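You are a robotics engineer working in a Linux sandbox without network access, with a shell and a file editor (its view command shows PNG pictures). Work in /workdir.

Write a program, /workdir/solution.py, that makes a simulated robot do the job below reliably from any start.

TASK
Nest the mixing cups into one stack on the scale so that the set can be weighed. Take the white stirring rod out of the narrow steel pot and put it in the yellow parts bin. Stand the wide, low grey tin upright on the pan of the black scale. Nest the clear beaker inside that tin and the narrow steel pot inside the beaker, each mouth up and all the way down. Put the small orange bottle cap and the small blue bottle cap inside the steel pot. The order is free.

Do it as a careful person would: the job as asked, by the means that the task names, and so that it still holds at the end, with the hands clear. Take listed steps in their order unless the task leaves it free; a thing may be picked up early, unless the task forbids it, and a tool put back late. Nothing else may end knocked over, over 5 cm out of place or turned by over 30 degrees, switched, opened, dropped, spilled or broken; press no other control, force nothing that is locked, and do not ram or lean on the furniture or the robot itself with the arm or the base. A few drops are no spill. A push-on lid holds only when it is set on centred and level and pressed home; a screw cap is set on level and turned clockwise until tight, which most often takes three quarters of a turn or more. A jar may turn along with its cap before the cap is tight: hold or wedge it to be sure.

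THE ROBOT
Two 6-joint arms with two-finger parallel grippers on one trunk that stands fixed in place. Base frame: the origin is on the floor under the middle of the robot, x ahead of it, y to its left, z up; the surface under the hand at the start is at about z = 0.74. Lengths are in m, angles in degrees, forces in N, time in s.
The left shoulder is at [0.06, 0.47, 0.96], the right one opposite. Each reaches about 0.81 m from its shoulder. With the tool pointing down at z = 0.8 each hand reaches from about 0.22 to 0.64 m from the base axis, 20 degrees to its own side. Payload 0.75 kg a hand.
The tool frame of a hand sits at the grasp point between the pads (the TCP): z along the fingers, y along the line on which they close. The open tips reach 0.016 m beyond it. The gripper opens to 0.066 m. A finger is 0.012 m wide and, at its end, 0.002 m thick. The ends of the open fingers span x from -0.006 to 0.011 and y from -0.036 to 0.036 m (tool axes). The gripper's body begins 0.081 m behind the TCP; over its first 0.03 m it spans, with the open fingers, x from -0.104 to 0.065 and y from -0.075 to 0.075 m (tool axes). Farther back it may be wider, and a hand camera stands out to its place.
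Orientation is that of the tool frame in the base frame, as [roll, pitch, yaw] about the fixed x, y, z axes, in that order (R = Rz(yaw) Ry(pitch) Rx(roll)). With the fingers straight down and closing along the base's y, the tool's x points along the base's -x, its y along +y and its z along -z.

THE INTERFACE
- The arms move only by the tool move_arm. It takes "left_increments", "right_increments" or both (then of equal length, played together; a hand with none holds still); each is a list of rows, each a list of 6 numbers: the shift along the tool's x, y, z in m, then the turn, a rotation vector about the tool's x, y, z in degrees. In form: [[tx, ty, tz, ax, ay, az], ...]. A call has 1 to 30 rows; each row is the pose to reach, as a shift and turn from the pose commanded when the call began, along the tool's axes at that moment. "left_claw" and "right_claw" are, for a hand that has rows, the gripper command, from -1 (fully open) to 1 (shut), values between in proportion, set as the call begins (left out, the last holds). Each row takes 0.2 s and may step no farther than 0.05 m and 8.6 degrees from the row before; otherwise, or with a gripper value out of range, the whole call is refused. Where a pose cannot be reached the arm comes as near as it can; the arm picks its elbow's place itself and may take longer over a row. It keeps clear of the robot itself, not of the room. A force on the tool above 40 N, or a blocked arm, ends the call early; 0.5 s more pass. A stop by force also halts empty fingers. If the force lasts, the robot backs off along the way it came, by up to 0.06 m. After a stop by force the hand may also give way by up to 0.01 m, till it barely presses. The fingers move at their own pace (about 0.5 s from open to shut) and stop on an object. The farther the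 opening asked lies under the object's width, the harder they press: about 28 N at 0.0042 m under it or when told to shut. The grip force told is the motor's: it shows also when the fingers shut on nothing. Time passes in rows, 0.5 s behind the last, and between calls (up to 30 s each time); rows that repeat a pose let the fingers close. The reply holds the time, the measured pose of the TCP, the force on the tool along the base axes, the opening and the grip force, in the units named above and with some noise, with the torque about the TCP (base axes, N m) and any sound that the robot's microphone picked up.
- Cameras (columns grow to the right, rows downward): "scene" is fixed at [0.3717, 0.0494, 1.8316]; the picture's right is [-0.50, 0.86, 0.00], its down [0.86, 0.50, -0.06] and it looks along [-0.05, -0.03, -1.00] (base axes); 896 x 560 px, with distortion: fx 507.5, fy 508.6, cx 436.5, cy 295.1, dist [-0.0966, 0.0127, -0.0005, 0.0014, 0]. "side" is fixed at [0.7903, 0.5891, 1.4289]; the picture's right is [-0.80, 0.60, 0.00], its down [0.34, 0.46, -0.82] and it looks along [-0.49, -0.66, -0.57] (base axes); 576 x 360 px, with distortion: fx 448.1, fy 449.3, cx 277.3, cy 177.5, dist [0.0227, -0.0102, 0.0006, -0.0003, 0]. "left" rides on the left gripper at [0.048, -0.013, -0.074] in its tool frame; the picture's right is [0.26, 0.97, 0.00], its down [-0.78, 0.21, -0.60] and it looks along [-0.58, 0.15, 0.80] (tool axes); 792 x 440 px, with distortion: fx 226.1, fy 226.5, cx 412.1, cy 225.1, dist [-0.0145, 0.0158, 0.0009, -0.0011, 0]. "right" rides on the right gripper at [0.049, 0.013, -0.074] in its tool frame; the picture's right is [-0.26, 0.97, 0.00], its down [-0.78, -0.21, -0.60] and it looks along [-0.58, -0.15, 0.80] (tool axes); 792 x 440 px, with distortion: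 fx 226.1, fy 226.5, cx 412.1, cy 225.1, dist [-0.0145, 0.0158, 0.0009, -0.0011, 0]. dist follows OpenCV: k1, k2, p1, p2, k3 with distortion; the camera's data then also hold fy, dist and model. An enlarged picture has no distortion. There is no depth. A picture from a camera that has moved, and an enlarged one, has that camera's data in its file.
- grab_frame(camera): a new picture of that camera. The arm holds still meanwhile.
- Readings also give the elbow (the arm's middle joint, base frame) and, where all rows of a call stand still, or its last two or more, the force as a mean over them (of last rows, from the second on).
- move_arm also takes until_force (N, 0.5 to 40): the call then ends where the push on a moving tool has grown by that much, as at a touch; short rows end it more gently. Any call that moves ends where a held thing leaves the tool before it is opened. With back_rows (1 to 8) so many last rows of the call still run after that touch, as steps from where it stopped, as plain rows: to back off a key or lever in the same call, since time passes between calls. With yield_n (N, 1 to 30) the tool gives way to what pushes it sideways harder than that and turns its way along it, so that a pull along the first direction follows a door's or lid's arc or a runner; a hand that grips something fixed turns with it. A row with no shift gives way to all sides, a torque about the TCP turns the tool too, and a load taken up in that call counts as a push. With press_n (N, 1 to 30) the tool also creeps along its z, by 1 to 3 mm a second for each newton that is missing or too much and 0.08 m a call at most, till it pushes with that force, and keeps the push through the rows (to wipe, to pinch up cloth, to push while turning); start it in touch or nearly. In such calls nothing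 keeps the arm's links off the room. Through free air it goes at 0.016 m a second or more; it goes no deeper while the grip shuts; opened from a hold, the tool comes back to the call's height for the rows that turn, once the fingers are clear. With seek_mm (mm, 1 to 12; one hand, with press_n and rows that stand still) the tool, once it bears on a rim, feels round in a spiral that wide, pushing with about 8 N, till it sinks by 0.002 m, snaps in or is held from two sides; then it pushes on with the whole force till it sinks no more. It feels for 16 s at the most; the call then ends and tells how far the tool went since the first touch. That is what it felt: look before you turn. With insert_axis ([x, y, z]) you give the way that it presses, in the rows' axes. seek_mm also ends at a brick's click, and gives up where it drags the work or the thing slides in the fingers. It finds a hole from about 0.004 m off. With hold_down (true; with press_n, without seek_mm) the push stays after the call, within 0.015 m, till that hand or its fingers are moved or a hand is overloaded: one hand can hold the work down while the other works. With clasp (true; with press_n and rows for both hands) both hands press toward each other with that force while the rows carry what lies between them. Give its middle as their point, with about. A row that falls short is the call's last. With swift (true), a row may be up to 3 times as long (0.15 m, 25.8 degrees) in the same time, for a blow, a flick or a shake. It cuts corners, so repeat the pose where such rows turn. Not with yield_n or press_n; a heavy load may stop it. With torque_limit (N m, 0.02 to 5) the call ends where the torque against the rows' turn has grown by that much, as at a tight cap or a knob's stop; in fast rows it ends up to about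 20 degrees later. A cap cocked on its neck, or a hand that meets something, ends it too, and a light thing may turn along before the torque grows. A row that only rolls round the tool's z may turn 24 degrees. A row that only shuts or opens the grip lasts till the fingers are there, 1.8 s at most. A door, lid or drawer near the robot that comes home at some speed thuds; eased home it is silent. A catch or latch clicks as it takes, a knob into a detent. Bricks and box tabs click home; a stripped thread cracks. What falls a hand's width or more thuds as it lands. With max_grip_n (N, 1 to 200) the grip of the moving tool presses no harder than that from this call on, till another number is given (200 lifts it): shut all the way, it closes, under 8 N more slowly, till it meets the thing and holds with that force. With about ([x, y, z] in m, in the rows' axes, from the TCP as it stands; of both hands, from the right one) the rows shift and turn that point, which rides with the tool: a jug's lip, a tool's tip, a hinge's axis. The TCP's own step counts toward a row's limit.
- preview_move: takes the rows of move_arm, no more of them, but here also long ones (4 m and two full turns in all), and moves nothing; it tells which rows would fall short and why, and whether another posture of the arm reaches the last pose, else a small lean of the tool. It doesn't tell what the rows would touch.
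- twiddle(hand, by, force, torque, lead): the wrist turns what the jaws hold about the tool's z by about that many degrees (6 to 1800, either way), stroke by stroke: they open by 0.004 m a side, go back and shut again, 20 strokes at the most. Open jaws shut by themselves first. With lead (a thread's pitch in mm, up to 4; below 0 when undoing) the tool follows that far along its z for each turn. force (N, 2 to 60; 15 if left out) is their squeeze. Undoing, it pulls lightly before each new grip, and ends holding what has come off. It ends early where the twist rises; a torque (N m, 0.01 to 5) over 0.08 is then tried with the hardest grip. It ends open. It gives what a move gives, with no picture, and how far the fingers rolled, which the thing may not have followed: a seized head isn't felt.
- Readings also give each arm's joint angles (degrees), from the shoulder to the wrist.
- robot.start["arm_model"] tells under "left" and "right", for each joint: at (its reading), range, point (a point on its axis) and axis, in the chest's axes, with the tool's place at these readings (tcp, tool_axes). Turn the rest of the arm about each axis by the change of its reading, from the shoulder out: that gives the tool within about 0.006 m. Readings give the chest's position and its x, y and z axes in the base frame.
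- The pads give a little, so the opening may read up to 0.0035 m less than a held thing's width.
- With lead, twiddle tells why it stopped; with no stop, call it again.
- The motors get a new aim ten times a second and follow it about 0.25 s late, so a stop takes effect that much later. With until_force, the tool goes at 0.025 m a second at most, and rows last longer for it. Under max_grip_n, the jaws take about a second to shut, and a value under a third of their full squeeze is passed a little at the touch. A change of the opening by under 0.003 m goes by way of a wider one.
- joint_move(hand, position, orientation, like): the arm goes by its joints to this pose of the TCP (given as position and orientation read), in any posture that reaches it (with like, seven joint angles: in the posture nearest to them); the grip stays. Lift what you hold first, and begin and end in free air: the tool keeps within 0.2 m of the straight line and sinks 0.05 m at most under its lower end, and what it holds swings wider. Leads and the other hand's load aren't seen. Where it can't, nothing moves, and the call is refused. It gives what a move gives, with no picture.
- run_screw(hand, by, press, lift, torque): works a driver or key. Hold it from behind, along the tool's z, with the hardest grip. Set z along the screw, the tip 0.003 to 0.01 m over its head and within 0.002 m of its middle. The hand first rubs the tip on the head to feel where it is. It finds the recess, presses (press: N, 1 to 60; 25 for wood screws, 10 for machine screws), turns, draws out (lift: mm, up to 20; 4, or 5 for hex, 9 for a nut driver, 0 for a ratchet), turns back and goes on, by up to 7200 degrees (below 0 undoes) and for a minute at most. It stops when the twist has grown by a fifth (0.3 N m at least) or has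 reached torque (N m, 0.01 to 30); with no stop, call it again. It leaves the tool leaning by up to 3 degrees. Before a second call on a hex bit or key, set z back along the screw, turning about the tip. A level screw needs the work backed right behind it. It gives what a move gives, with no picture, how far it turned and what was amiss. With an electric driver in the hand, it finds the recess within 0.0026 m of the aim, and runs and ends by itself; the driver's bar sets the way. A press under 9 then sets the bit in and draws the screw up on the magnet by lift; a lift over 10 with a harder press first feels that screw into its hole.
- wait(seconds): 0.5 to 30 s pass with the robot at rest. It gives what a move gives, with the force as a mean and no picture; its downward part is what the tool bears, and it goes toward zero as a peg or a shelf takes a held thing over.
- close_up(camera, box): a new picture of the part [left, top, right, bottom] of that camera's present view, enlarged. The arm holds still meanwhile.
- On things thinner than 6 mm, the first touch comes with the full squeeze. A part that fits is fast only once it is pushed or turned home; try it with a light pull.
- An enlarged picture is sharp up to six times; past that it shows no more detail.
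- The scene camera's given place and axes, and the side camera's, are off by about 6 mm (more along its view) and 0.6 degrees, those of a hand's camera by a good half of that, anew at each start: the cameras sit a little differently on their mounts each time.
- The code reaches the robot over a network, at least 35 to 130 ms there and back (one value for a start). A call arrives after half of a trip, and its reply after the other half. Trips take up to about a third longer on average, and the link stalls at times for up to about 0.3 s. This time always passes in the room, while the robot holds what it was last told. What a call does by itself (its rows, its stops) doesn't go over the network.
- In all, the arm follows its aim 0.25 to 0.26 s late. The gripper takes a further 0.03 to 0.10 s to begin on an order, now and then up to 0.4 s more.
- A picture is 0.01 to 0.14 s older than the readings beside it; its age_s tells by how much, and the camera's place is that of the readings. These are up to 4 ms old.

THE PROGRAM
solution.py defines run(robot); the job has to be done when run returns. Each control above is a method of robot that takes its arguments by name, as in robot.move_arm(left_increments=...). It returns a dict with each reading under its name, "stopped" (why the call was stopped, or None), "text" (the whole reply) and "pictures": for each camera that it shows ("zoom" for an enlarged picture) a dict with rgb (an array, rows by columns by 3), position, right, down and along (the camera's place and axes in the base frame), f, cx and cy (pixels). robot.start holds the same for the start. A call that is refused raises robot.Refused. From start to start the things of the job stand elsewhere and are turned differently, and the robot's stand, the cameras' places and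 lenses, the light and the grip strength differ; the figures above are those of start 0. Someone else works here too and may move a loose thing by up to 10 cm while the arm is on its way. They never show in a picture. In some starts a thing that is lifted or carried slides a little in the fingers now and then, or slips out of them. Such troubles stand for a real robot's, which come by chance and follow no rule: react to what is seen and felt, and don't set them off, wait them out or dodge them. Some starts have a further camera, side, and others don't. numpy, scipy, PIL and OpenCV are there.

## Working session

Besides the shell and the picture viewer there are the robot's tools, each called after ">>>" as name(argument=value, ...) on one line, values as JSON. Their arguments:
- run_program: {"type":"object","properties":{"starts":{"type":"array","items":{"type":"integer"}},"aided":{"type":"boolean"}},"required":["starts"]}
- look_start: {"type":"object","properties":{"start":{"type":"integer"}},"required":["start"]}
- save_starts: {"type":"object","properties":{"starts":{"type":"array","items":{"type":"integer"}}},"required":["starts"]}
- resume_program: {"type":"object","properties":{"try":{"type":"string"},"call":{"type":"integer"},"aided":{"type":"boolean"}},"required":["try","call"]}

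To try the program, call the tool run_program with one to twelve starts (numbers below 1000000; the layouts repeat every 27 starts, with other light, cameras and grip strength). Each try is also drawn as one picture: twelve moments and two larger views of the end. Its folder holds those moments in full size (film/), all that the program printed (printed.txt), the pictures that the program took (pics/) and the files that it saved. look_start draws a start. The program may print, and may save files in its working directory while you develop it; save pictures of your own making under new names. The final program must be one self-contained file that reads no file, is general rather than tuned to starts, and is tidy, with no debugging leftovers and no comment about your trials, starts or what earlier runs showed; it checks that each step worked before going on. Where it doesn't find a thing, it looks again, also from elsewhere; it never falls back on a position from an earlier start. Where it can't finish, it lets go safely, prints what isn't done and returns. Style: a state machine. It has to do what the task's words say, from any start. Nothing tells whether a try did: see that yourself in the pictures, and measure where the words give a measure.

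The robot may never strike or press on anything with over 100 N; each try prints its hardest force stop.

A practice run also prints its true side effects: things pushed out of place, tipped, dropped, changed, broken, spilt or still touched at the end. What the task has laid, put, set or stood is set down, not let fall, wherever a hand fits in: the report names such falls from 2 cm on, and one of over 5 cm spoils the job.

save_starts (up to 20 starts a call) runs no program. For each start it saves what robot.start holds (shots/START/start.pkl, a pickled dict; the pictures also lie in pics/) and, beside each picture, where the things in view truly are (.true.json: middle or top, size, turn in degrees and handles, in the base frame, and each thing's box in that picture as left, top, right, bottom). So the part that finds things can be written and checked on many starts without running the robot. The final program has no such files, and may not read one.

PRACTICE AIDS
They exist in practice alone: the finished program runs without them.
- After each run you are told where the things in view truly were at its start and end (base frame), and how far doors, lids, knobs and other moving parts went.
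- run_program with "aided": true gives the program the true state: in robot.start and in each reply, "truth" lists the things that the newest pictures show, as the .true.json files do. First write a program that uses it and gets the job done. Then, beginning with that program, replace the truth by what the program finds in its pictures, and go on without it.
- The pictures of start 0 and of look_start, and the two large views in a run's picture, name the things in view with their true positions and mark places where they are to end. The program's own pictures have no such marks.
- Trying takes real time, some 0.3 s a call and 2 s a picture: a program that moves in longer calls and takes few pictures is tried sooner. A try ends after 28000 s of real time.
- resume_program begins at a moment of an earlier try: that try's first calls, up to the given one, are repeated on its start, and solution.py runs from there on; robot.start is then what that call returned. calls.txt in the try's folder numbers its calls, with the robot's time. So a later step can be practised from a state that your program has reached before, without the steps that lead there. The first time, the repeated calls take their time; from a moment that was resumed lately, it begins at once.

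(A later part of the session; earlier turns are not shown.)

```bash
cd /workdir; ls; wc -l *.py; cat vis.py
```

```text
__pycache__
dv.py
ex.py
kin.py
lib.py
mont.py
pics
runs
shots
solution.py
start0
t1.py
t2.py
t3.py
t4.py
t5.py
t6.py
tab.py
tab2.py
v
vis.py
   19 dv.py
   36 ex.py
  234 kin.py
   67 lib.py
   11 mont.py
   38 solution.py
   16 t1.py
   20 t2.py
   44 t3.py
   21 t4.py
   12 t5.py
   13 t6.py
   14 tab.py
   12 tab2.py
  313 vis.py
  870 total
import math
import cv2
import numpy as np
from scipy.spatial.transform import Rotation

UP = np.array([0.0, 0.0, 1.0])


def unit(v):
    v = np.asarray(v, float)
    return v / np.maximum(np.linalg.norm(v, axis=-1, keepdims=True), 1e-12)


def turn(rotvec):
    return Rotation.from_rotvec(rotvec).as_matrix()


def rotvec_of(matrix):
    return Rotation.from_matrix(matrix).as_rotvec()


def swing(a, b):
    """The least rotation that takes direction a to direction b."""
    a, b = unit(a), unit(b)
    cross = np.cross(a, b)
    return turn(unit(cross) * math.atan2(np.linalg.norm(cross), a @ b))


def angle_between(a, b):
    return math.degrees(math.acos(np.clip(unit(a) @ unit(b), -1, 1)))


class View:
    """A picture with its camera model and a mask of what is hidden in it."""

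    def __init__(self, picture):
        self.rgb = np.ascontiguousarray(picture["rgb"])
        self.height, self.width = self.rgb.shape[:2]
        self.place = np.array(picture["position"], float)
        u, _, v = np.linalg.svd(np.array([picture[k] for k in ("right", "down", "along")], float).T)
        self.axes = u @ v
        self.focal = np.array([picture["f"], picture.get("fy", picture["f"])], float)
        self.centre = np.array([picture["cx"], picture["cy"]], float)
        self.dist = np.array(picture.get("dist", [0.0] * 5), float)
        self.hidden = np.zeros((self.height, self.width), np.uint8)
        self._cache = {}

    def depth(self, points):
        return (np.asarray(points) - self.place) @ self.axes[:, 2]

    def project(self, points):
        local = (np.asarray(points) - self.place) @ self.axes
        xy = local[..., :2] / np.maximum(local[..., 2:], 1e-3)
        if self.dist.any():
            xy = np.clip(xy, -2.2, 2.2)
            k1, k2, p1, p2, k3 = self.dist
            x, y = xy[..., 0], xy[..., 1]
            r2 = x * x + y * y
            gain = 1 + r2 * (k1 + r2 * (k2 + r2 * k3))
            xy = np.stack([x * gain + 2 * p1 * x * y + p2 * (r2 + 2 * x * x),
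                           y * gain + 2 * p2 * x * y + p1 * (r2 + 2 * y * y)], -1)
        return xy * self.focal + self.centre

    def ray(self, pixels):
        pixels = np.asarray(pixels, float)
        matrix = np.array([[self.focal[0], 0, self.centre[0]], [0, self.focal[1], self.centre[1]], [0, 0, 1]])
        xy = cv2.undistortPointsIter(pixels.reshape(-1, 1, 2), matrix, self.dist, None, None, (3, 30, 1e-8))
        xy = xy.reshape(pixels.shape)
        return np.concatenate([xy, np.ones_like(xy[..., :1])], -1) @ self.axes.T

    def on_level(self, pixels, z):
        ray = self.ray(pixels)
        return self.place + ray * ((z - self.place[2]) / ray[..., 2:])

    def pixel_size(self, point):
        return self.depth(point) / self.focal[0]

    def sample(self, image, pixels):
        pixels = np.asarray(pixels, np.float32)
        flat = pixels.reshape(-1, pixels.shape[-2], 2)
        out = cv2.remap(image, flat, None, cv2.INTER_LINEAR, borderMode=cv2.BORDER_REPLICATE)
        return out.reshape(pixels.shape[:-1] + image.shape[2:])

    def shows(self, pixels):
        u, v = np.rint(pixels[..., 0]).astype(int), np.rint(pixels[..., 1]).astype(int)
        inside = (u >= 2) & (v >= 2) & (u < self.width - 2) & (v < self.height - 2)
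        return inside & (self.hidden[np.clip(v, 0, self.height - 1), np.clip(u, 0, self.width - 1)] == 0)

    def hide(self, points, margin=3):
        """Mask the convex outline of some points of space."""
        hull = cv2.convexHull(np.clip(self.project(points), -9000, 9000).astype(np.int32))
        cv2.fillConvexPoly(self.hidden, hull, 1)
        cv2.polylines(self.hidden, [hull], True, 1, 2 * margin + 1)

    def tone(self, mix):
        """The picture as one channel, in units of its grain."""
        if mix not in self._cache:
            tone = cv2.GaussianBlur(np.sqrt(self.rgb.astype(np.float32) + 6) @ np.float32(mix), (0, 0), 0.7)
            slope = cv2.Sobel(cv2.blur(tone, (1, 7)), -1, 1, 0) / 8
            grain = np.median(np.abs(slope - cv2.blur(slope, (7, 1)))) * 1.5
            self._cache[mix] = tone / max(grain, 0.012)
        return self._cache[mix]

    def edge_maps(self, mix, shrink):
        """For eight directions, how clear an edge lies near each pixel of the picture made smaller."""
        if (mix, shrink) not in self._cache:
            tone = cv2.resize(self.tone(mix), None, fx=1 / shrink, fy=1 / shrink, interpolation=cv2.INTER_AREA)
            gx, gy = (cv2.Sobel(tone, -1, *order) / 8 for order in ((1, 0), (0, 1)))
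            x, y = np.meshgrid(np.arange(-5, 6), np.arange(-5, 6))
            maps = []
            for angle in np.arange(8) * np.pi / 8:
                c, s = math.cos(angle), math.sin(angle)
                kernel = np.exp(-(x * c + y * s) ** 2 / 0.4 - (y * c - x * s) ** 2 / 12).astype(np.float32)
                across = np.abs(cv2.filter2D(c * gx + s * gy, -1, kernel / kernel.sum()))
                along = cv2.filter2D(np.abs(c * gy - s * gx), -1, kernel / kernel.sum())
                edge = np.maximum(across - 0.8 * along, 0)
                maps.append(cv2.GaussianBlur(cv2.dilate(clarity(edge), np.ones((2, 2))), (0, 0), 0.7))
            self._cache[mix, shrink] = np.array(maps)
        return self._cache[mix, shrink]


def clarity(slope):
    """From 0 for grain to 1 for a strong edge."""
    return np.clip(np.log(np.maximum(slope, 1.5) / 1.5) / math.log(12), 0, 1) ** 0.7


class Pose:
    """Where a shape was found, and how well the picture bears that out."""

    def __init__(self, centre, axes=None):
        self.centre = np.array(centre, float)
        self.axes = np.eye(3) if axes is None else axes
        self.score = self.support = self.seen = 0.0

    @property
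    def axis(self):
        return self.axes[:, 2]


def arc(radius, z, first, last, count, weight=1.0):
    angles = first + (last - first) * (np.arange(count) + 0.5) / count
    c, s, zero = np.cos(angles), np.sin(angles), np.zeros(count)
    return np.c_[radius * c, radius * s, zero + z, -s, c, zero, zero + weight]


def segment(a, b, count, weight=1.0):
    a, b = np.array(a, float), np.array(b, float)
    steps = (np.arange(count)[:, None] + 0.5) / count
    return np.c_[a + steps * (b - a), np.tile(unit(b - a), (count, 1)), np.full(count, weight)]


GREY = (1 / 3, 1 / 3, 1 / 3)


class Cylinder:
    """A round thing; its origin is the middle of its top."""

    def __init__(self, rings, radii, height, body_weight, mix=GREY):
        self.rings, self.radii, self.height, self.body_weight, self.mix = rings, radii, height, body_weight, mix
        self.radius = self.size = radii[0]

    def edges(self, eye):
        parts = [arc(radius, z, 0, 2 * np.pi, 60) for radius, z in self.rings]
        top, foot = self.radii
        off, level = math.hypot(eye[0], eye[1]), top + (top - foot) * eye[2] / self.height
        if off > level * 1.1 and self.body_weight:
            facing, half = math.atan2(eye[1], eye[0]), math.acos(level / off)
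            parts.append(arc(foot, -self.height, facing - half, facing + half, int(4 + 20 * half), self.body_weight))
            count = int(np.clip(25 * self.height * (off - level) / (abs(eye[2]) + self.height) / top, 1, 14))
            for side in (facing - half, facing + half):
                out = np.array([math.cos(side), math.sin(side), 0])
                parts.append(segment(top * out - 0.003 * UP, foot * out - (self.height - 0.003) * UP,
                                     count, self.body_weight))
        return np.vstack(parts)


class Wire:
    """A thing given by a fixed set of edges."""

    def __init__(self, parts, size, mix=GREY):
        self.parts, self.size, self.mix = np.vstack(parts), size, mix

    def edges(self, eye):
        return self.parts


def outline(view, shape, pose):
    """A shape's edge samples: points in space, pixels, normals in the picture, weights."""
    edges = shape.edges(pose.axes.T @ (view.place - pose.centre))
    points = pose.centre + edges[:, :3] @ pose.axes.T
    pixels = view.project(points)
    tangent = unit(view.project(points + 1e-4 * edges[:, 3:6] @ pose.axes.T) - pixels)
    return points, pixels, np.c_[tangent[:, 1], -tangent[:, 0]], edges[:, 6]


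def edge_jacobian(view, pose, points, pixels, normals):
    """How far each edge sample moves across its edge for a shift and a turn of the shape."""
    slope = np.stack([((view.project(points + 1e-4 * step) - pixels) * normals).sum(1) / 1e-4 for step in np.eye(3)], 1)
    return np.c_[slope, np.cross(points - pose.centre, slope)]


def moved(pose, twist):
    return Pose(pose.centre + twist[:3], turn(twist[3:]) @ pose.axes)


def sweep(view, shape, pose, twists, shrink):
    """Coarse score of a shape at each of many small displacements from a pose."""
    points, _, normals, weights = outline(view, shape, pose)
    maps = view.edge_maps(shape.mix, shrink)
    bins = np.rint(np.arctan2(normals[:, 1], normals[:, 0]) * 8 / np.pi).astype(int) % 8
    scores = []
    for chunk in np.array_split(twists, 1 + len(twists) // 1000):
        pixels = view.project(pose.centre + chunk[:, None, :3] + (points - pose.centre) @ turn(-chunk[:, 3:]))
        u, v = (np.clip((pixels[..., k] + 0.5) / shrink + 0.5, 0, maps.shape[2 - k] - 1).astype(int) for k in (0, 1))
        scores.append(np.where(view.shows(pixels), maps[bins, v, u], UNSEEN) @ weights / weights.sum())
    return np.concatenate(scores)


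UNSEEN = 0.25


def best_apart(places, scores, count, gap):
    """Indices of the best places that lie at least `gap` apart."""
    chosen, scores = [], scores.copy()
    while len(chosen) < count and scores.max() > -1:
        chosen.append(int(scores.argmax()))
        scores[np.linalg.norm(places - places[chosen[-1]], axis=1) < gap] = -2
    return chosen


def edge_profiles(view, mix, pixels, normals, span):
    """Edge clarity along each normal, kept at its peaks only, with their exact offsets."""
    offsets = np.arange(-math.ceil(span) - 1.5, math.ceil(span) + 2, 0.5)
    tangents = np.c_[-normals[:, 1], normals[:, 0]]
    line = pixels[:, None] + offsets[:, None] * normals[:, None]
    tone = sum(view.sample(view.tone(mix), line + k * tangents[:, None]) for k in (-3, -1.5, 0, 1.5, 3)) / 5
    slope = np.abs(tone[:, 3:] - tone[:, :-3]) / 1.5
    before, here, after = slope[:, :-2], slope[:, 1:-1], slope[:, 2:]
    peak = (here > before) & (here >= after)
    exact = (offsets[3:] + offsets[:-3])[1:-1] / 2 + 0.25 * (after - before) / np.maximum(2 * here - before - after, 1e-6)
    return np.where(peak, clarity(here), 0), np.where(peak, exact, 0)


def refine(view, shape, start, prior, spread, widths):
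    """Pull a shape onto the picture's edges. `spread` is the doubt about `prior`: three shifts, three turns."""
    pose = Pose(start.centre, start.axes)
    stiffness = np.diag(1 / np.maximum(spread, 1e-7) ** 2)
    for index, width in enumerate(widths):
        points, pixels, normals, weights = outline(view, shape, pose)
        visible = weights * view.shows(pixels)
        away = np.r_[pose.centre - prior.centre, rotvec_of(pose.axes @ prior.axes.T)]
        clear, offsets = edge_profiles(view, shape.mix, pixels, normals, 2.5 * width)
        match = clear * np.exp(-0.5 * (offsets / width) ** 2)
        pick = np.arange(len(match)), match.argmax(1)
        if index < len(widths) - 1:
            trust = visible * match[pick] / (width * width + 1.0)
            jacobian = edge_jacobian(view, pose, points, pixels, normals)
            pose = moved(pose, np.linalg.solve(jacobian.T @ (jacobian * trust[:, None]) + stiffness,
                                               jacobian.T @ (trust * offsets[pick]) - stiffness @ away))
    pose.seen = visible.sum() / weights.sum()
    pose.support = float(match[pick] @ visible / max(visible.sum(), 1e-6))
    pose.score = pose.support * pose.seen + UNSEEN * (1 - pose.seen) - 0.004 * away @ stiffness @ away
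    return pose


def locate(view, shape, prior, shift, lean=0.0, yaw=0.0):
    """Find a shape within `shift` (x, y, z) of a prior pose, leaning or turned by up to some degrees."""
    random = np.random.default_rng(0)
    limits = np.maximum(np.r_[shift, np.radians([lean, lean, yaw])], 1e-7)
    spread = 0.7 * limits
    points, pixels, normals, weights = outline(view, shape, prior)
    jacobian = edge_jacobian(view, prior, points, pixels, normals)
    metric = jacobian.T @ (jacobian * weights[:, None]) / weights.sum()
    shrink = 2 ** int(np.clip(round(math.log2(max(shape.size / view.pixel_size(prior.centre), 1) / 22)), 0, 3))
    twists = random.uniform(-1, 1, (5000, 6)) * limits
    for level in (shrink, shrink, max(shrink // 2, 1)):
        scores = sweep(view, shape, prior, twists, level) - 0.004 * ((twists / spread) ** 2).sum(1)
        root = np.linalg.cholesky(metric / level ** 2 + np.diag(4 / spread ** 2))
        parents = twists[best_apart(twists @ root, scores, 30, 0.9)]
        children = 0.45 * random.standard_normal((60, len(parents), 6)) @ np.linalg.inv(root)
        twists = np.vstack([parents, (parents + children).reshape(-1, 6)])
    fine = max(1.0, level / 1.6)
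    found = [refine(view, shape, moved(prior, twist), prior, spread, fine * np.array([2, 1.6, 1.3, 1.3, 1, 1, 1]))
             for twist in parents[:12]]
    return refine(view, shape, max(found, key=lambda pose: pose.score), prior, spread, [1.4 * fine] * 3 + [fine] * 4)


def finger_point(opening, side, x, y, back):
    return [x, side * (opening / 2 + y), -back]


def finger_wire(opening):
    """The outline of both finger blades, from the middle between their tips."""
    parts = []
    for side in (-1, 1):
        ends = [finger_point(opening, side, *p) for p in (
            (0.0038, 0, 0), (-0.0038, 0, 0), (-0.0055, 0.0002, 0.002), (-0.0224, 0.0048, 0.05),
            (0.0052, 0.0032, 0.002), (0.011, 0.015, 0.03))]
        parts += [segment(*ends[0:2], 10), segment(*ends[2:4], 20), segment(*ends[4:6], 20)]
    return Wire(parts, 0.02)


def finger_hulls(opening):
    """Convex pieces that together cover both fingers."""
    blade = [(x, y, back) for back, xs, ys in ((0, (-0.005, 0.005), (0, 0.0025)),
                                               (0.05, (-0.0226, 0.0155), (0.0048, 0.024)))
             for x in xs for y in ys]
    root = [(x, y, back) for back, xs, ys in ((0.05, (-0.0226, 0.018), (0.0048, 0.024)),
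                                              (0.058, (-0.026, 0.027), (0.0055, 0.027)),
                                              (0.07, (-0.031, 0.027), (0.0065, 0.027)),
                                              (0.085, (-0.024, 0.018), (0.0065, 0.027)))
            for x in xs for y in ys]
    return [np.array([finger_point(opening, side, *p) for p in piece]) for side in (-1, 1) for piece in (blade, root)]
```

```bash
cd /workdir; cat kin.py; cat ex.py; cat solution.py; cat dv.py
```

```text
from vis import *
class Chain:
    """Kinematics of one arm, from the robot's own description of it."""

    def __init__(self, model, chest):
        used = [i for i, (low, high) in enumerate(model["range"]) if high > low]
        self.used = used
        self.rest = np.radians(model["at"])[used]
        self.limits = np.radians(model["range"])[used]
        self.points = np.array(model["point"])[used] + chest
        self.axes = unit(np.array(model["axis"])[used])
        self.tcp = np.array(model["tcp"]) + chest
        u, _, v = np.linalg.svd(np.array(model["tool_axes"]).T)
        self.tool = u @ v
        self.shoulder = self.points[1]

    def forward(self, joints):
        """The TCP's place and axes, the Jacobian there and the joints' places."""
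        rotation, shift, points, axes = np.eye(3), np.zeros(3), [], []
        for point, axis, spin in zip(self.points, self.axes, turn(self.axes * (joints - self.rest)[:, None])):
            points.append(rotation @ point + shift)
            axes.append(rotation @ axis)
            shift = shift + rotation @ (point - spin @ point)
            rotation = rotation @ spin
        place = rotation @ self.tcp + shift
        return place, rotation @ self.tool, np.c_[np.cross(axes, place - np.array(points)), axes].T, np.array(points)

    def inverse(self, place, axes, joints):
        """Joint angles for a pose, from a guess nearby, and what is left of the way.

        A straight wrist leaves the forearm's roll open; it is then kept small.
        """
        unroll = np.diag([0, 0, 0, 3e-5, 0, 0])
        for _ in range(60):
            at, turned, jacobian, _ = self.forward(joints)
            miss = np.r_[place - at, 0.2 * rotvec_of(axes @ turned.T)]
            jacobian[3:] *= 0.2
            step = np.linalg.solve(jacobian.T @ jacobian + unroll + 3e-5 * np.eye(6), jacobian.T @ miss - unroll @ joints)
            if np.abs(step).max() < 2e-5:
                break
            joints = np.clip(joints + step * min(1, 0.4 / np.abs(step).max()), *self.limits.T)
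        return joints, float(np.linalg.norm(miss))


TIP = np.array([0.0025, 0.0, 0.016])
FULL_OPENING = 0.066


def about_up(angle):
    return turn(angle * UP)


def pointing(heading, tilt, roll=0.0):
    """Tool axes: fingers down, swung out by `tilt` degrees toward `heading`, then rolled about themselves."""
    return (about_up(heading) @ turn([0, -math.radians(tilt), 0]) @ np.diag([-1.0, 1, -1])
            @ about_up(math.radians(roll)))


class Blocked(Exception):
    """A move was stopped or fell short."""


class Hand:
    """One arm with its camera. Places are those of the point between the fingertips, in the scene's frame."""

    def __init__(self, link, name):
        self.link, self.name = link, name
        start = link.reading
        self.chain = Chain(start["arm_model"][name], np.array(start["chest position"]))
        self.mount = self.read_axes.T @ View(start["pictures"][name]).axes
        self.eye_to_tip = np.array([-0.0455, 0.0125 if name == "left" else -0.0125, 0.092])
        self.bias, self.skew = np.zeros(3), np.eye(3)
        self.play = np.radians([0.12, 0.9, 0.36, 0.0, 0.24, 0.0])
        self.sag, self.way = np.zeros(6), np.zeros(6)
        self.aim = self.joints()
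        self.goal = self.tip, self.read_axes

    def value(self, key):
        return self.link.reading[f"{self.name}_{key}"]

    @property
    def read_axes(self):
        return Rotation.from_euler("xyz", self.value("orientation"), degrees=True).as_matrix()

    @property
    def axes(self):
        return self.read_axes @ self.skew

    @property
    def tip(self):
        return np.array(self.value("position")) + self.read_axes @ TIP + self.bias

    @property
    def opening(self):
        return self.value("width")

    def joints(self):
        """The joints' angles, made finer with the reading of the tool's pose."""
        joints = np.radians(self.value("joint angles"))[self.chain.used]
        at, turned, jacobian, _ = self.chain.forward(joints)
        miss = np.r_[self.value("position") - at, 0.2 * rotvec_of(self.read_axes @ turned.T)]
        jacobian[3:] *= 0.2
        return joints + np.linalg.solve(jacobian.T @ jacobian + 1e-3 * np.eye(6), jacobian.T @ miss)

    def heading(self, place):
        away = np.asarray(place) - self.bias - self.chain.shoulder
        return math.atan2(away[1], away[0])

    def posture(self, place, tilt, roll=0.0):
        """Tool axes that lie in the arm's own plane."""
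        return pointing(self.heading(place), tilt, roll)

    def solve(self, place, axes, guess):
        return self.chain.inverse(place - self.bias - axes @ TIP, axes, guess)

    def path(self, stops, pace):
        """Joint angles row by row along straight lines through the stops; the tool turns along with the arm."""
        place, axes, joints, rows = self.tip, self.goal[1], self.joints(), []
        axes = about_up(self.heading(place) - self.heading(self.goal[0])) @ axes
        for end, end_axes in stops:
            first, last = about_up(-self.heading(place)) @ axes, about_up(-self.heading(end)) @ end_axes
            spin = rotvec_of(last @ first.T)
            total = np.degrees(np.linalg.norm(spin) + abs(self.heading(end) - self.heading(place)))
            count = max(1, math.ceil(max(np.linalg.norm(end - place) / pace, total / 6)))
            for part in np.arange(1, count + 1) / count:
                at = place + part * (end - place)
                joints, miss = self.solve(at, about_up(self.heading(at)) @ turn(part * spin) @ first, joints)
                if miss > 0.006:
                    raise Blocked(f"the {self.name} arm does not reach {np.round(at, 3)}")
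                rows.append(joints)
            place, axes = end, end_axes
        return rows

    def follow(self, stops, pace=0.03, **options):
        """Move through the stops, leading each joint by its sag and its friction. Tells why it stopped, if it did."""
        before, first_way = self.joints(), self.way.copy()
        last, aims, aim = before, [], self.aim
        for joints in self.path(stops, pace):
            going = np.abs(joints - last) > math.radians(0.04)
            self.way = np.where(going, np.sign(joints - last), self.way)
            aim = np.where(going, joints + self.sag + self.way * self.play, aim)
            last = np.where(going, joints, last)
            aims.append(aim)
        self.goal = stops[-1]
        stopped = None
        while aims and not stopped:
            stopped = self.send(aims, options)
        now = self.joints()
        if stopped or np.abs(self.aim - now).max() > math.radians(5):
            self.goal, self.aim, self.way = (self.tip, self.read_axes), now + self.sag, np.zeros(6)
            return stopped or "fell short"
        went = np.abs(now - before) > math.radians(0.12)
        if np.abs(last - before).max() < math.radians(6):
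            beyond = (now - last) * self.way
            self.play = np.clip(self.play - 0.35 * beyond * (went & (self.way * first_way < 0)), 0, PLAY_LIMIT)
        inside = np.clip(self.sag, self.aim - now - self.play, self.aim - now + self.play)
        self.sag = np.where(went, self.aim - now - self.way * self.play, inside)
        return None

    def send(self, aims, options):
        """Play as many aims as one call takes, and remove them from the list."""
        place, axes, _, _ = self.chain.forward(self.aim)
        rows, last = [], np.zeros(6)
        while aims and len(rows) < 26:
            self.aim = aims.pop(0)
            at, turned, _, _ = self.chain.forward(self.aim)
            row = np.r_[axes.T @ (at - place), np.degrees(rotvec_of(axes.T @ turned))]
            count = math.ceil(max(np.linalg.norm((row - last)[:3]) / 0.048, np.linalg.norm((row - last)[3:]) / 8.3, 0.1))
            rows += [(last + (row - last) * (k + 1) / count).tolist() for k in range(count)]
            last = row
        rows += rows[-1:] * min(2, 30 - len(rows))
        return self.link.call("move_arm", **{f"{self.name}_increments": rows}, **options)["stopped"]

    def move(self, place, axes=None, pace=0.03, within=None, rounds=4):
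        """Go to a pose; with `within`, correct until the reading is that near."""
        place, axes = np.array(place, float), self.goal[1] if axes is None else axes
        for _ in range(rounds):
            stopped = self.follow([(place, axes)], pace)
            if stopped:
                raise Blocked(f"the {self.name} arm stopped: {stopped}")
            if within is None or np.linalg.norm(self.tip - place) < within:
                break

    def grip(self, opening, **options):
        claw = float(np.clip(1 - 2 * opening / FULL_OPENING, -1, 1))
        self.link.call("move_arm", **{f"{self.name}_increments": [[0.0] * 6] * 2, f"{self.name}_claw": claw}, **options)

    def aim_camera(self, view):
        view.axes = self.axes @ self.mount
        view.place = self.tip - self.axes @ self.eye_to_tip
        return view

    def look(self, points=None, masked=True):
        """A picture from the hand's camera, enlarged to some points of space if they are given."""
        lens = self.aim_camera(self.link.lens[self.name])
        view = self.aim_camera(self.link.picture(self.name, None if points is None else lens.project(points)))
        for hull in finger_hulls(self.opening) if masked else ():
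            view.hide(self.tip + hull @ self.axes.T)
        return view

    def anchor(self, view, found, centre):
        """Correct the hand's place and lean so that an upright thing is seen upright at its known centre."""
        level = swing(found.axis, UP)
        shift = centre - self.tip - level @ (found.centre - self.tip)
        self.skew = self.read_axes.T @ level @ self.axes
        self.bias = self.bias + shift
        self.goal = self.goal[0] + shift, self.goal[1]
        self.aim_camera(view)


PLAY_LIMIT = np.radians([0.3, 1.8, 0.8, 0.0, 0.5, 0.0])


class Link:
    """The robot, with its latest reading."""

    def __init__(self, robot):
        self.robot, self.reading = robot, robot.start
        self.lens = {name: View(picture) for name, picture in robot.start["pictures"].items()}

    def call(self, name, **arguments):
        reply = getattr(self.robot, name)(**arguments)
        if "left_position" in reply:
            self.reading = reply
        return reply

    def picture(self, camera, pixels=None):
        """A new picture, enlarged to the box around some pixels if they are given."""
        if pixels is None:
            return View(self.call("grab_frame", camera=camera)["pictures"][camera])
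        size = np.array([self.lens[camera].width, self.lens[camera].height])
        low, high = np.clip(pixels.min(0), 0, size - 60), np.clip(pixels.max(0), 60, size)
        box = [int(v) for v in (*low, *np.maximum(high, low + 60))]
        return View(self.call("close_up", camera=camera, box=box)["pictures"]["zoom"])
from kin import *
from dv import draw,text,grid,save
import pickle
np.set_printoptions(suppress=True,precision=1,linewidth=200)
POT=Cylinder([(.031,0),(.0285,0)],(.031,.031),.08,.7); TIN=Cylinder([(.0445,-.001),(.0425,0)],(.044,.041),.06,.7); BEAKER=Cylinder([(.0355,-.001),(.0337,-.001)],(.035,.035),.095,.2)
def T(L,cam='scene'):
    r=L.call('grab_frame',camera=cam); o={}
    for t in r['truth']:
        n=t['name']
        if n in o: n+='2'
        o[n]=t
    return o
def cen(t): return np.array(t.get('centre',t.get('top')))
def cube(c,r): return c+np.array([[x,y,z] for x in(-r,r) for y in(-r,r) for z in(-r,r)])
def calib(h):
    v=h.look(h.tip+np.array([[.015,.045,.005],[.015,-.045,.005],[-.03,.045,-.03],[-.03,-.045,-.03]])@h.axes.T,masked=False)
    f=locate(v,finger_wire(h.opening),Pose(h.tip,h.axes),[.012]*3); h.eye_to_tip=h.axes.T@(f.centre-v.place); print('calib',h.name,h.eye_to_tip*1000,'%.2f %.2f'%(f.support,f.seen))
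N=[0]
def keep(v,items,tag):
    N[0]+=1; save('d%02d_%s.png'%(N[0],tag),text(draw(v,items),tag))
    pickle.dump(dict(view={k:x for k,x in v.__dict__.items() if k!='_cache'},items=[(p.centre,p.axes) for s,p in items],tag=tag),open('d%02d_%s.pkl'%(N[0],tag),'wb'))
def region(shape,c,m=.02):
    a=np.linspace(0,6.28,12); r=shape.radius+m; ring=np.c_[r*np.cos(a),r*np.sin(a),0*a]
    return np.vstack([c+ring,c+ring-shape.height*UP])
def see(h,shape,c,shift=.025,lean=6,tag='see'):
    v=h.look(region(shape,c,min(shift,.02))); f=locate(v,shape,Pose(c),[shift,shift,shift*.7],lean); keep(v,[(shape,f)],tag)
    print(tag,'off',(f.centre-c)*1000,'axis',np.degrees(f.axis[:2]),'sup %.2f seen %.2f'%(f.support,f.seen))
    h.anchor(v,f,c); return f
def mv(h,p,R=None,**k):
    h.move(p,R,**k); print('   mv',h.name,np.round(p*1000),'err',(h.tip-p)*1000,'F',h.value('ft_force'),'q',h.value('joint angles')[3:6],'play',np.degrees(h.play).round(2)[[0,1,2,4]].tolist())
def held(h,shape,c,Q,tag,shift=.008,lean=10):
    "c,Q in tool frame"
    pr=Pose(h.tip+h.axes@c,h.axes@Q); v=h.look(region(shape,pr.centre)); f=locate(v,shape,pr,[shift]*3,lean); keep(v,[(shape,f)],tag)
    c2=h.axes.T@(f.centre-h.tip); Q2=h.axes.T@f.axes
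    print(tag,'in tool',c2*1000,'moved',(c2-c)*1000,'rot',np.degrees(rotvec_of(swing(Q[:,2],Q2[:,2]))),'sup %.2f seen %.2f'%(f.support,f.seen),'w',h.opening,h.value('gripper_force'))
    return c2,Q2
import sys; sys.path.insert(0,'/workdir')
from ex import *
def run(robot):
    L=Link(robot); l,r=Hand(L,'left'),Hand(L,'right')
    for h,p in((l,[.3,.38,1.05]),(r,[.28,-.33,1.08])): mv(h,np.array(p),h.posture(p,0),within=.001); calib(h)
    t=T(L); h=r
    pan=cen(t['bench scale pan']); tilt=25
    for name,shape,top,dest in(('scrap tin',TIN,.8,.758),('lab beaker',BEAKER,.835,.761)):
        h.grip(.036)
        for k in range(3):
            t=T(L); c=cen(t[name]); c[2]=top
            if name=='lab beaker': a=math.radians(t[name]['yaw']); c[:2]+=.002*np.array([math.cos(a),math.sin(a)])
            g=c.copy()
            for i in range(5): g=c+h.posture(g,tilt)[:,1]*(shape.radius-.001)
            R=h.posture(g,tilt); back=pointing(h.heading(g),0)[:,0]
            p=g+back*.04+UP*.07; mv(h,np.r_[p[:2],max(p[2],h.tip[2])],h.posture(p,tilt)); mv(h,p)
            see(h,shape,c,tag='far')
            p=g+UP*.015; mv(h,p,h.posture(p,tilt),within=.0015)
            f=see(h,shape,c,.008,3,tag='near')
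            if np.linalg.norm(cen(T(L,'right')[name])[:2]-cen(t[name])[:2])<.003: break
            mv(h,h.tip+UP*.1); mv(h,np.array([.28,-.33,1.08]))
        p=g-UP*.016-back*.005; mv(h,p,h.posture(p,tilt),within=.0015,pace=.01)
        C,Q=h.axes.T@(c-h.tip),h.axes.T
        C,Q=held(h,shape,C,Q,'straddle',.004,3)
        h.grip(0); C,Q=held(h,shape,C,Q,'shut')
        mv(h,h.tip+UP*.03,pace=.01); C,Q=held(h,shape,C,Q,'lifted'); print(T(L,'right').get(name))
        z=dest+shape.height+(.075 if name=='lab beaker' else .03)
        mv(h,np.r_[h.tip[:2],z+.01])
        c=np.r_[pan[:2],z]; g=c.copy()
        for i in range(5): g=c-h.posture(g,tilt)@h.skew@C
        mv(h,g,h.posture(g,tilt),within=.002); C,Q=held(h,shape,C,Q,'over'); h.look(); L.picture('scene',L.lens['scene'].project(cube(c,.1)))
        tt=T(L,'right').get(name); print(tt)
        c0=pan if name=='scrap tin' else cen(T(L,'right')['scrap tin'])
        g=h.tip+np.r_[(c0-cen(tt))[:2],0]; g[2]+=dest+.008-tt['foot_top_z'][0]; mv(h,np.r_[g[:2],h.tip[2]-.005]); mv(h,g,pace=.01)
        for i in range(5):
            mv(h,h.tip-UP*.003); C,Q=held(h,shape,C,Q,'down'); tt=T(L,'right').get(name); print(tt['centre'],tt['tilt'],tt['foot_top_z'])
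        h.grip(.02); mv(h,h.tip+UP*.06); h.look()
        mv(h,np.array([.3,-.25,1.0]),h.posture([.3,-.25,1],10))
from vis import *
from lib import pose, rpy, save, pickle
def draw(v,items,crop=None,size=None,gamma=.7):
    im=(255*(v.rgb/255.)**gamma).astype(np.uint8)
    cs,_=cv2.findContours(v.hidden,cv2.RETR_LIST,cv2.CHAIN_APPROX_NONE); cv2.drawContours(im,cs,-1,(0,120,255),1)
    o=np.zeros(2); k=1
    if crop is not None:
        P=np.vstack([outline(v,s,p)[1] for s,p in items]); c=(P.max(0)+P.min(0))/2; h=max(8,(P.max(0)-P.min(0)).max()/2*crop)
        k=size/(2*h); o=c-h
        im=cv2.warpAffine(im,np.array([[k,0,-o[0]*k],[0,k,-o[1]*k]]),(size,size),flags=cv2.INTER_CUBIC)
    for (s,p),col in zip(items,[(255,0,0),(0,255,0),(255,255,0),(255,0,255),(0,255,255)]*4):
        _,u,_,_=outline(v,s,p)
        for q in u[v.shows(u)]: cv2.circle(im,tuple(((q-o)*k*16).round().astype(int)),14,col,-1,cv2.LINE_AA,4)
    return im
def text(im,t,y=14): cv2.putText(im,t,(3,y),0,.45,(0,0,0),3); cv2.putText(im,t,(3,y),0,.45,(255,255,0),1); return im
def grid(ims,cols,f='v/m.png'):
    h=max(i.shape[0] for i in ims); w=max(i.shape[1] for i in ims); M=np.zeros((-(-len(ims)//cols)*h,cols*w,3),np.uint8)
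    for k,i in enumerate(ims): M[k//cols*h:k//cols*h+i.shape[0],k%cols*w:k%cols*w+i.shape[1]]=i
    save(f,M)
```

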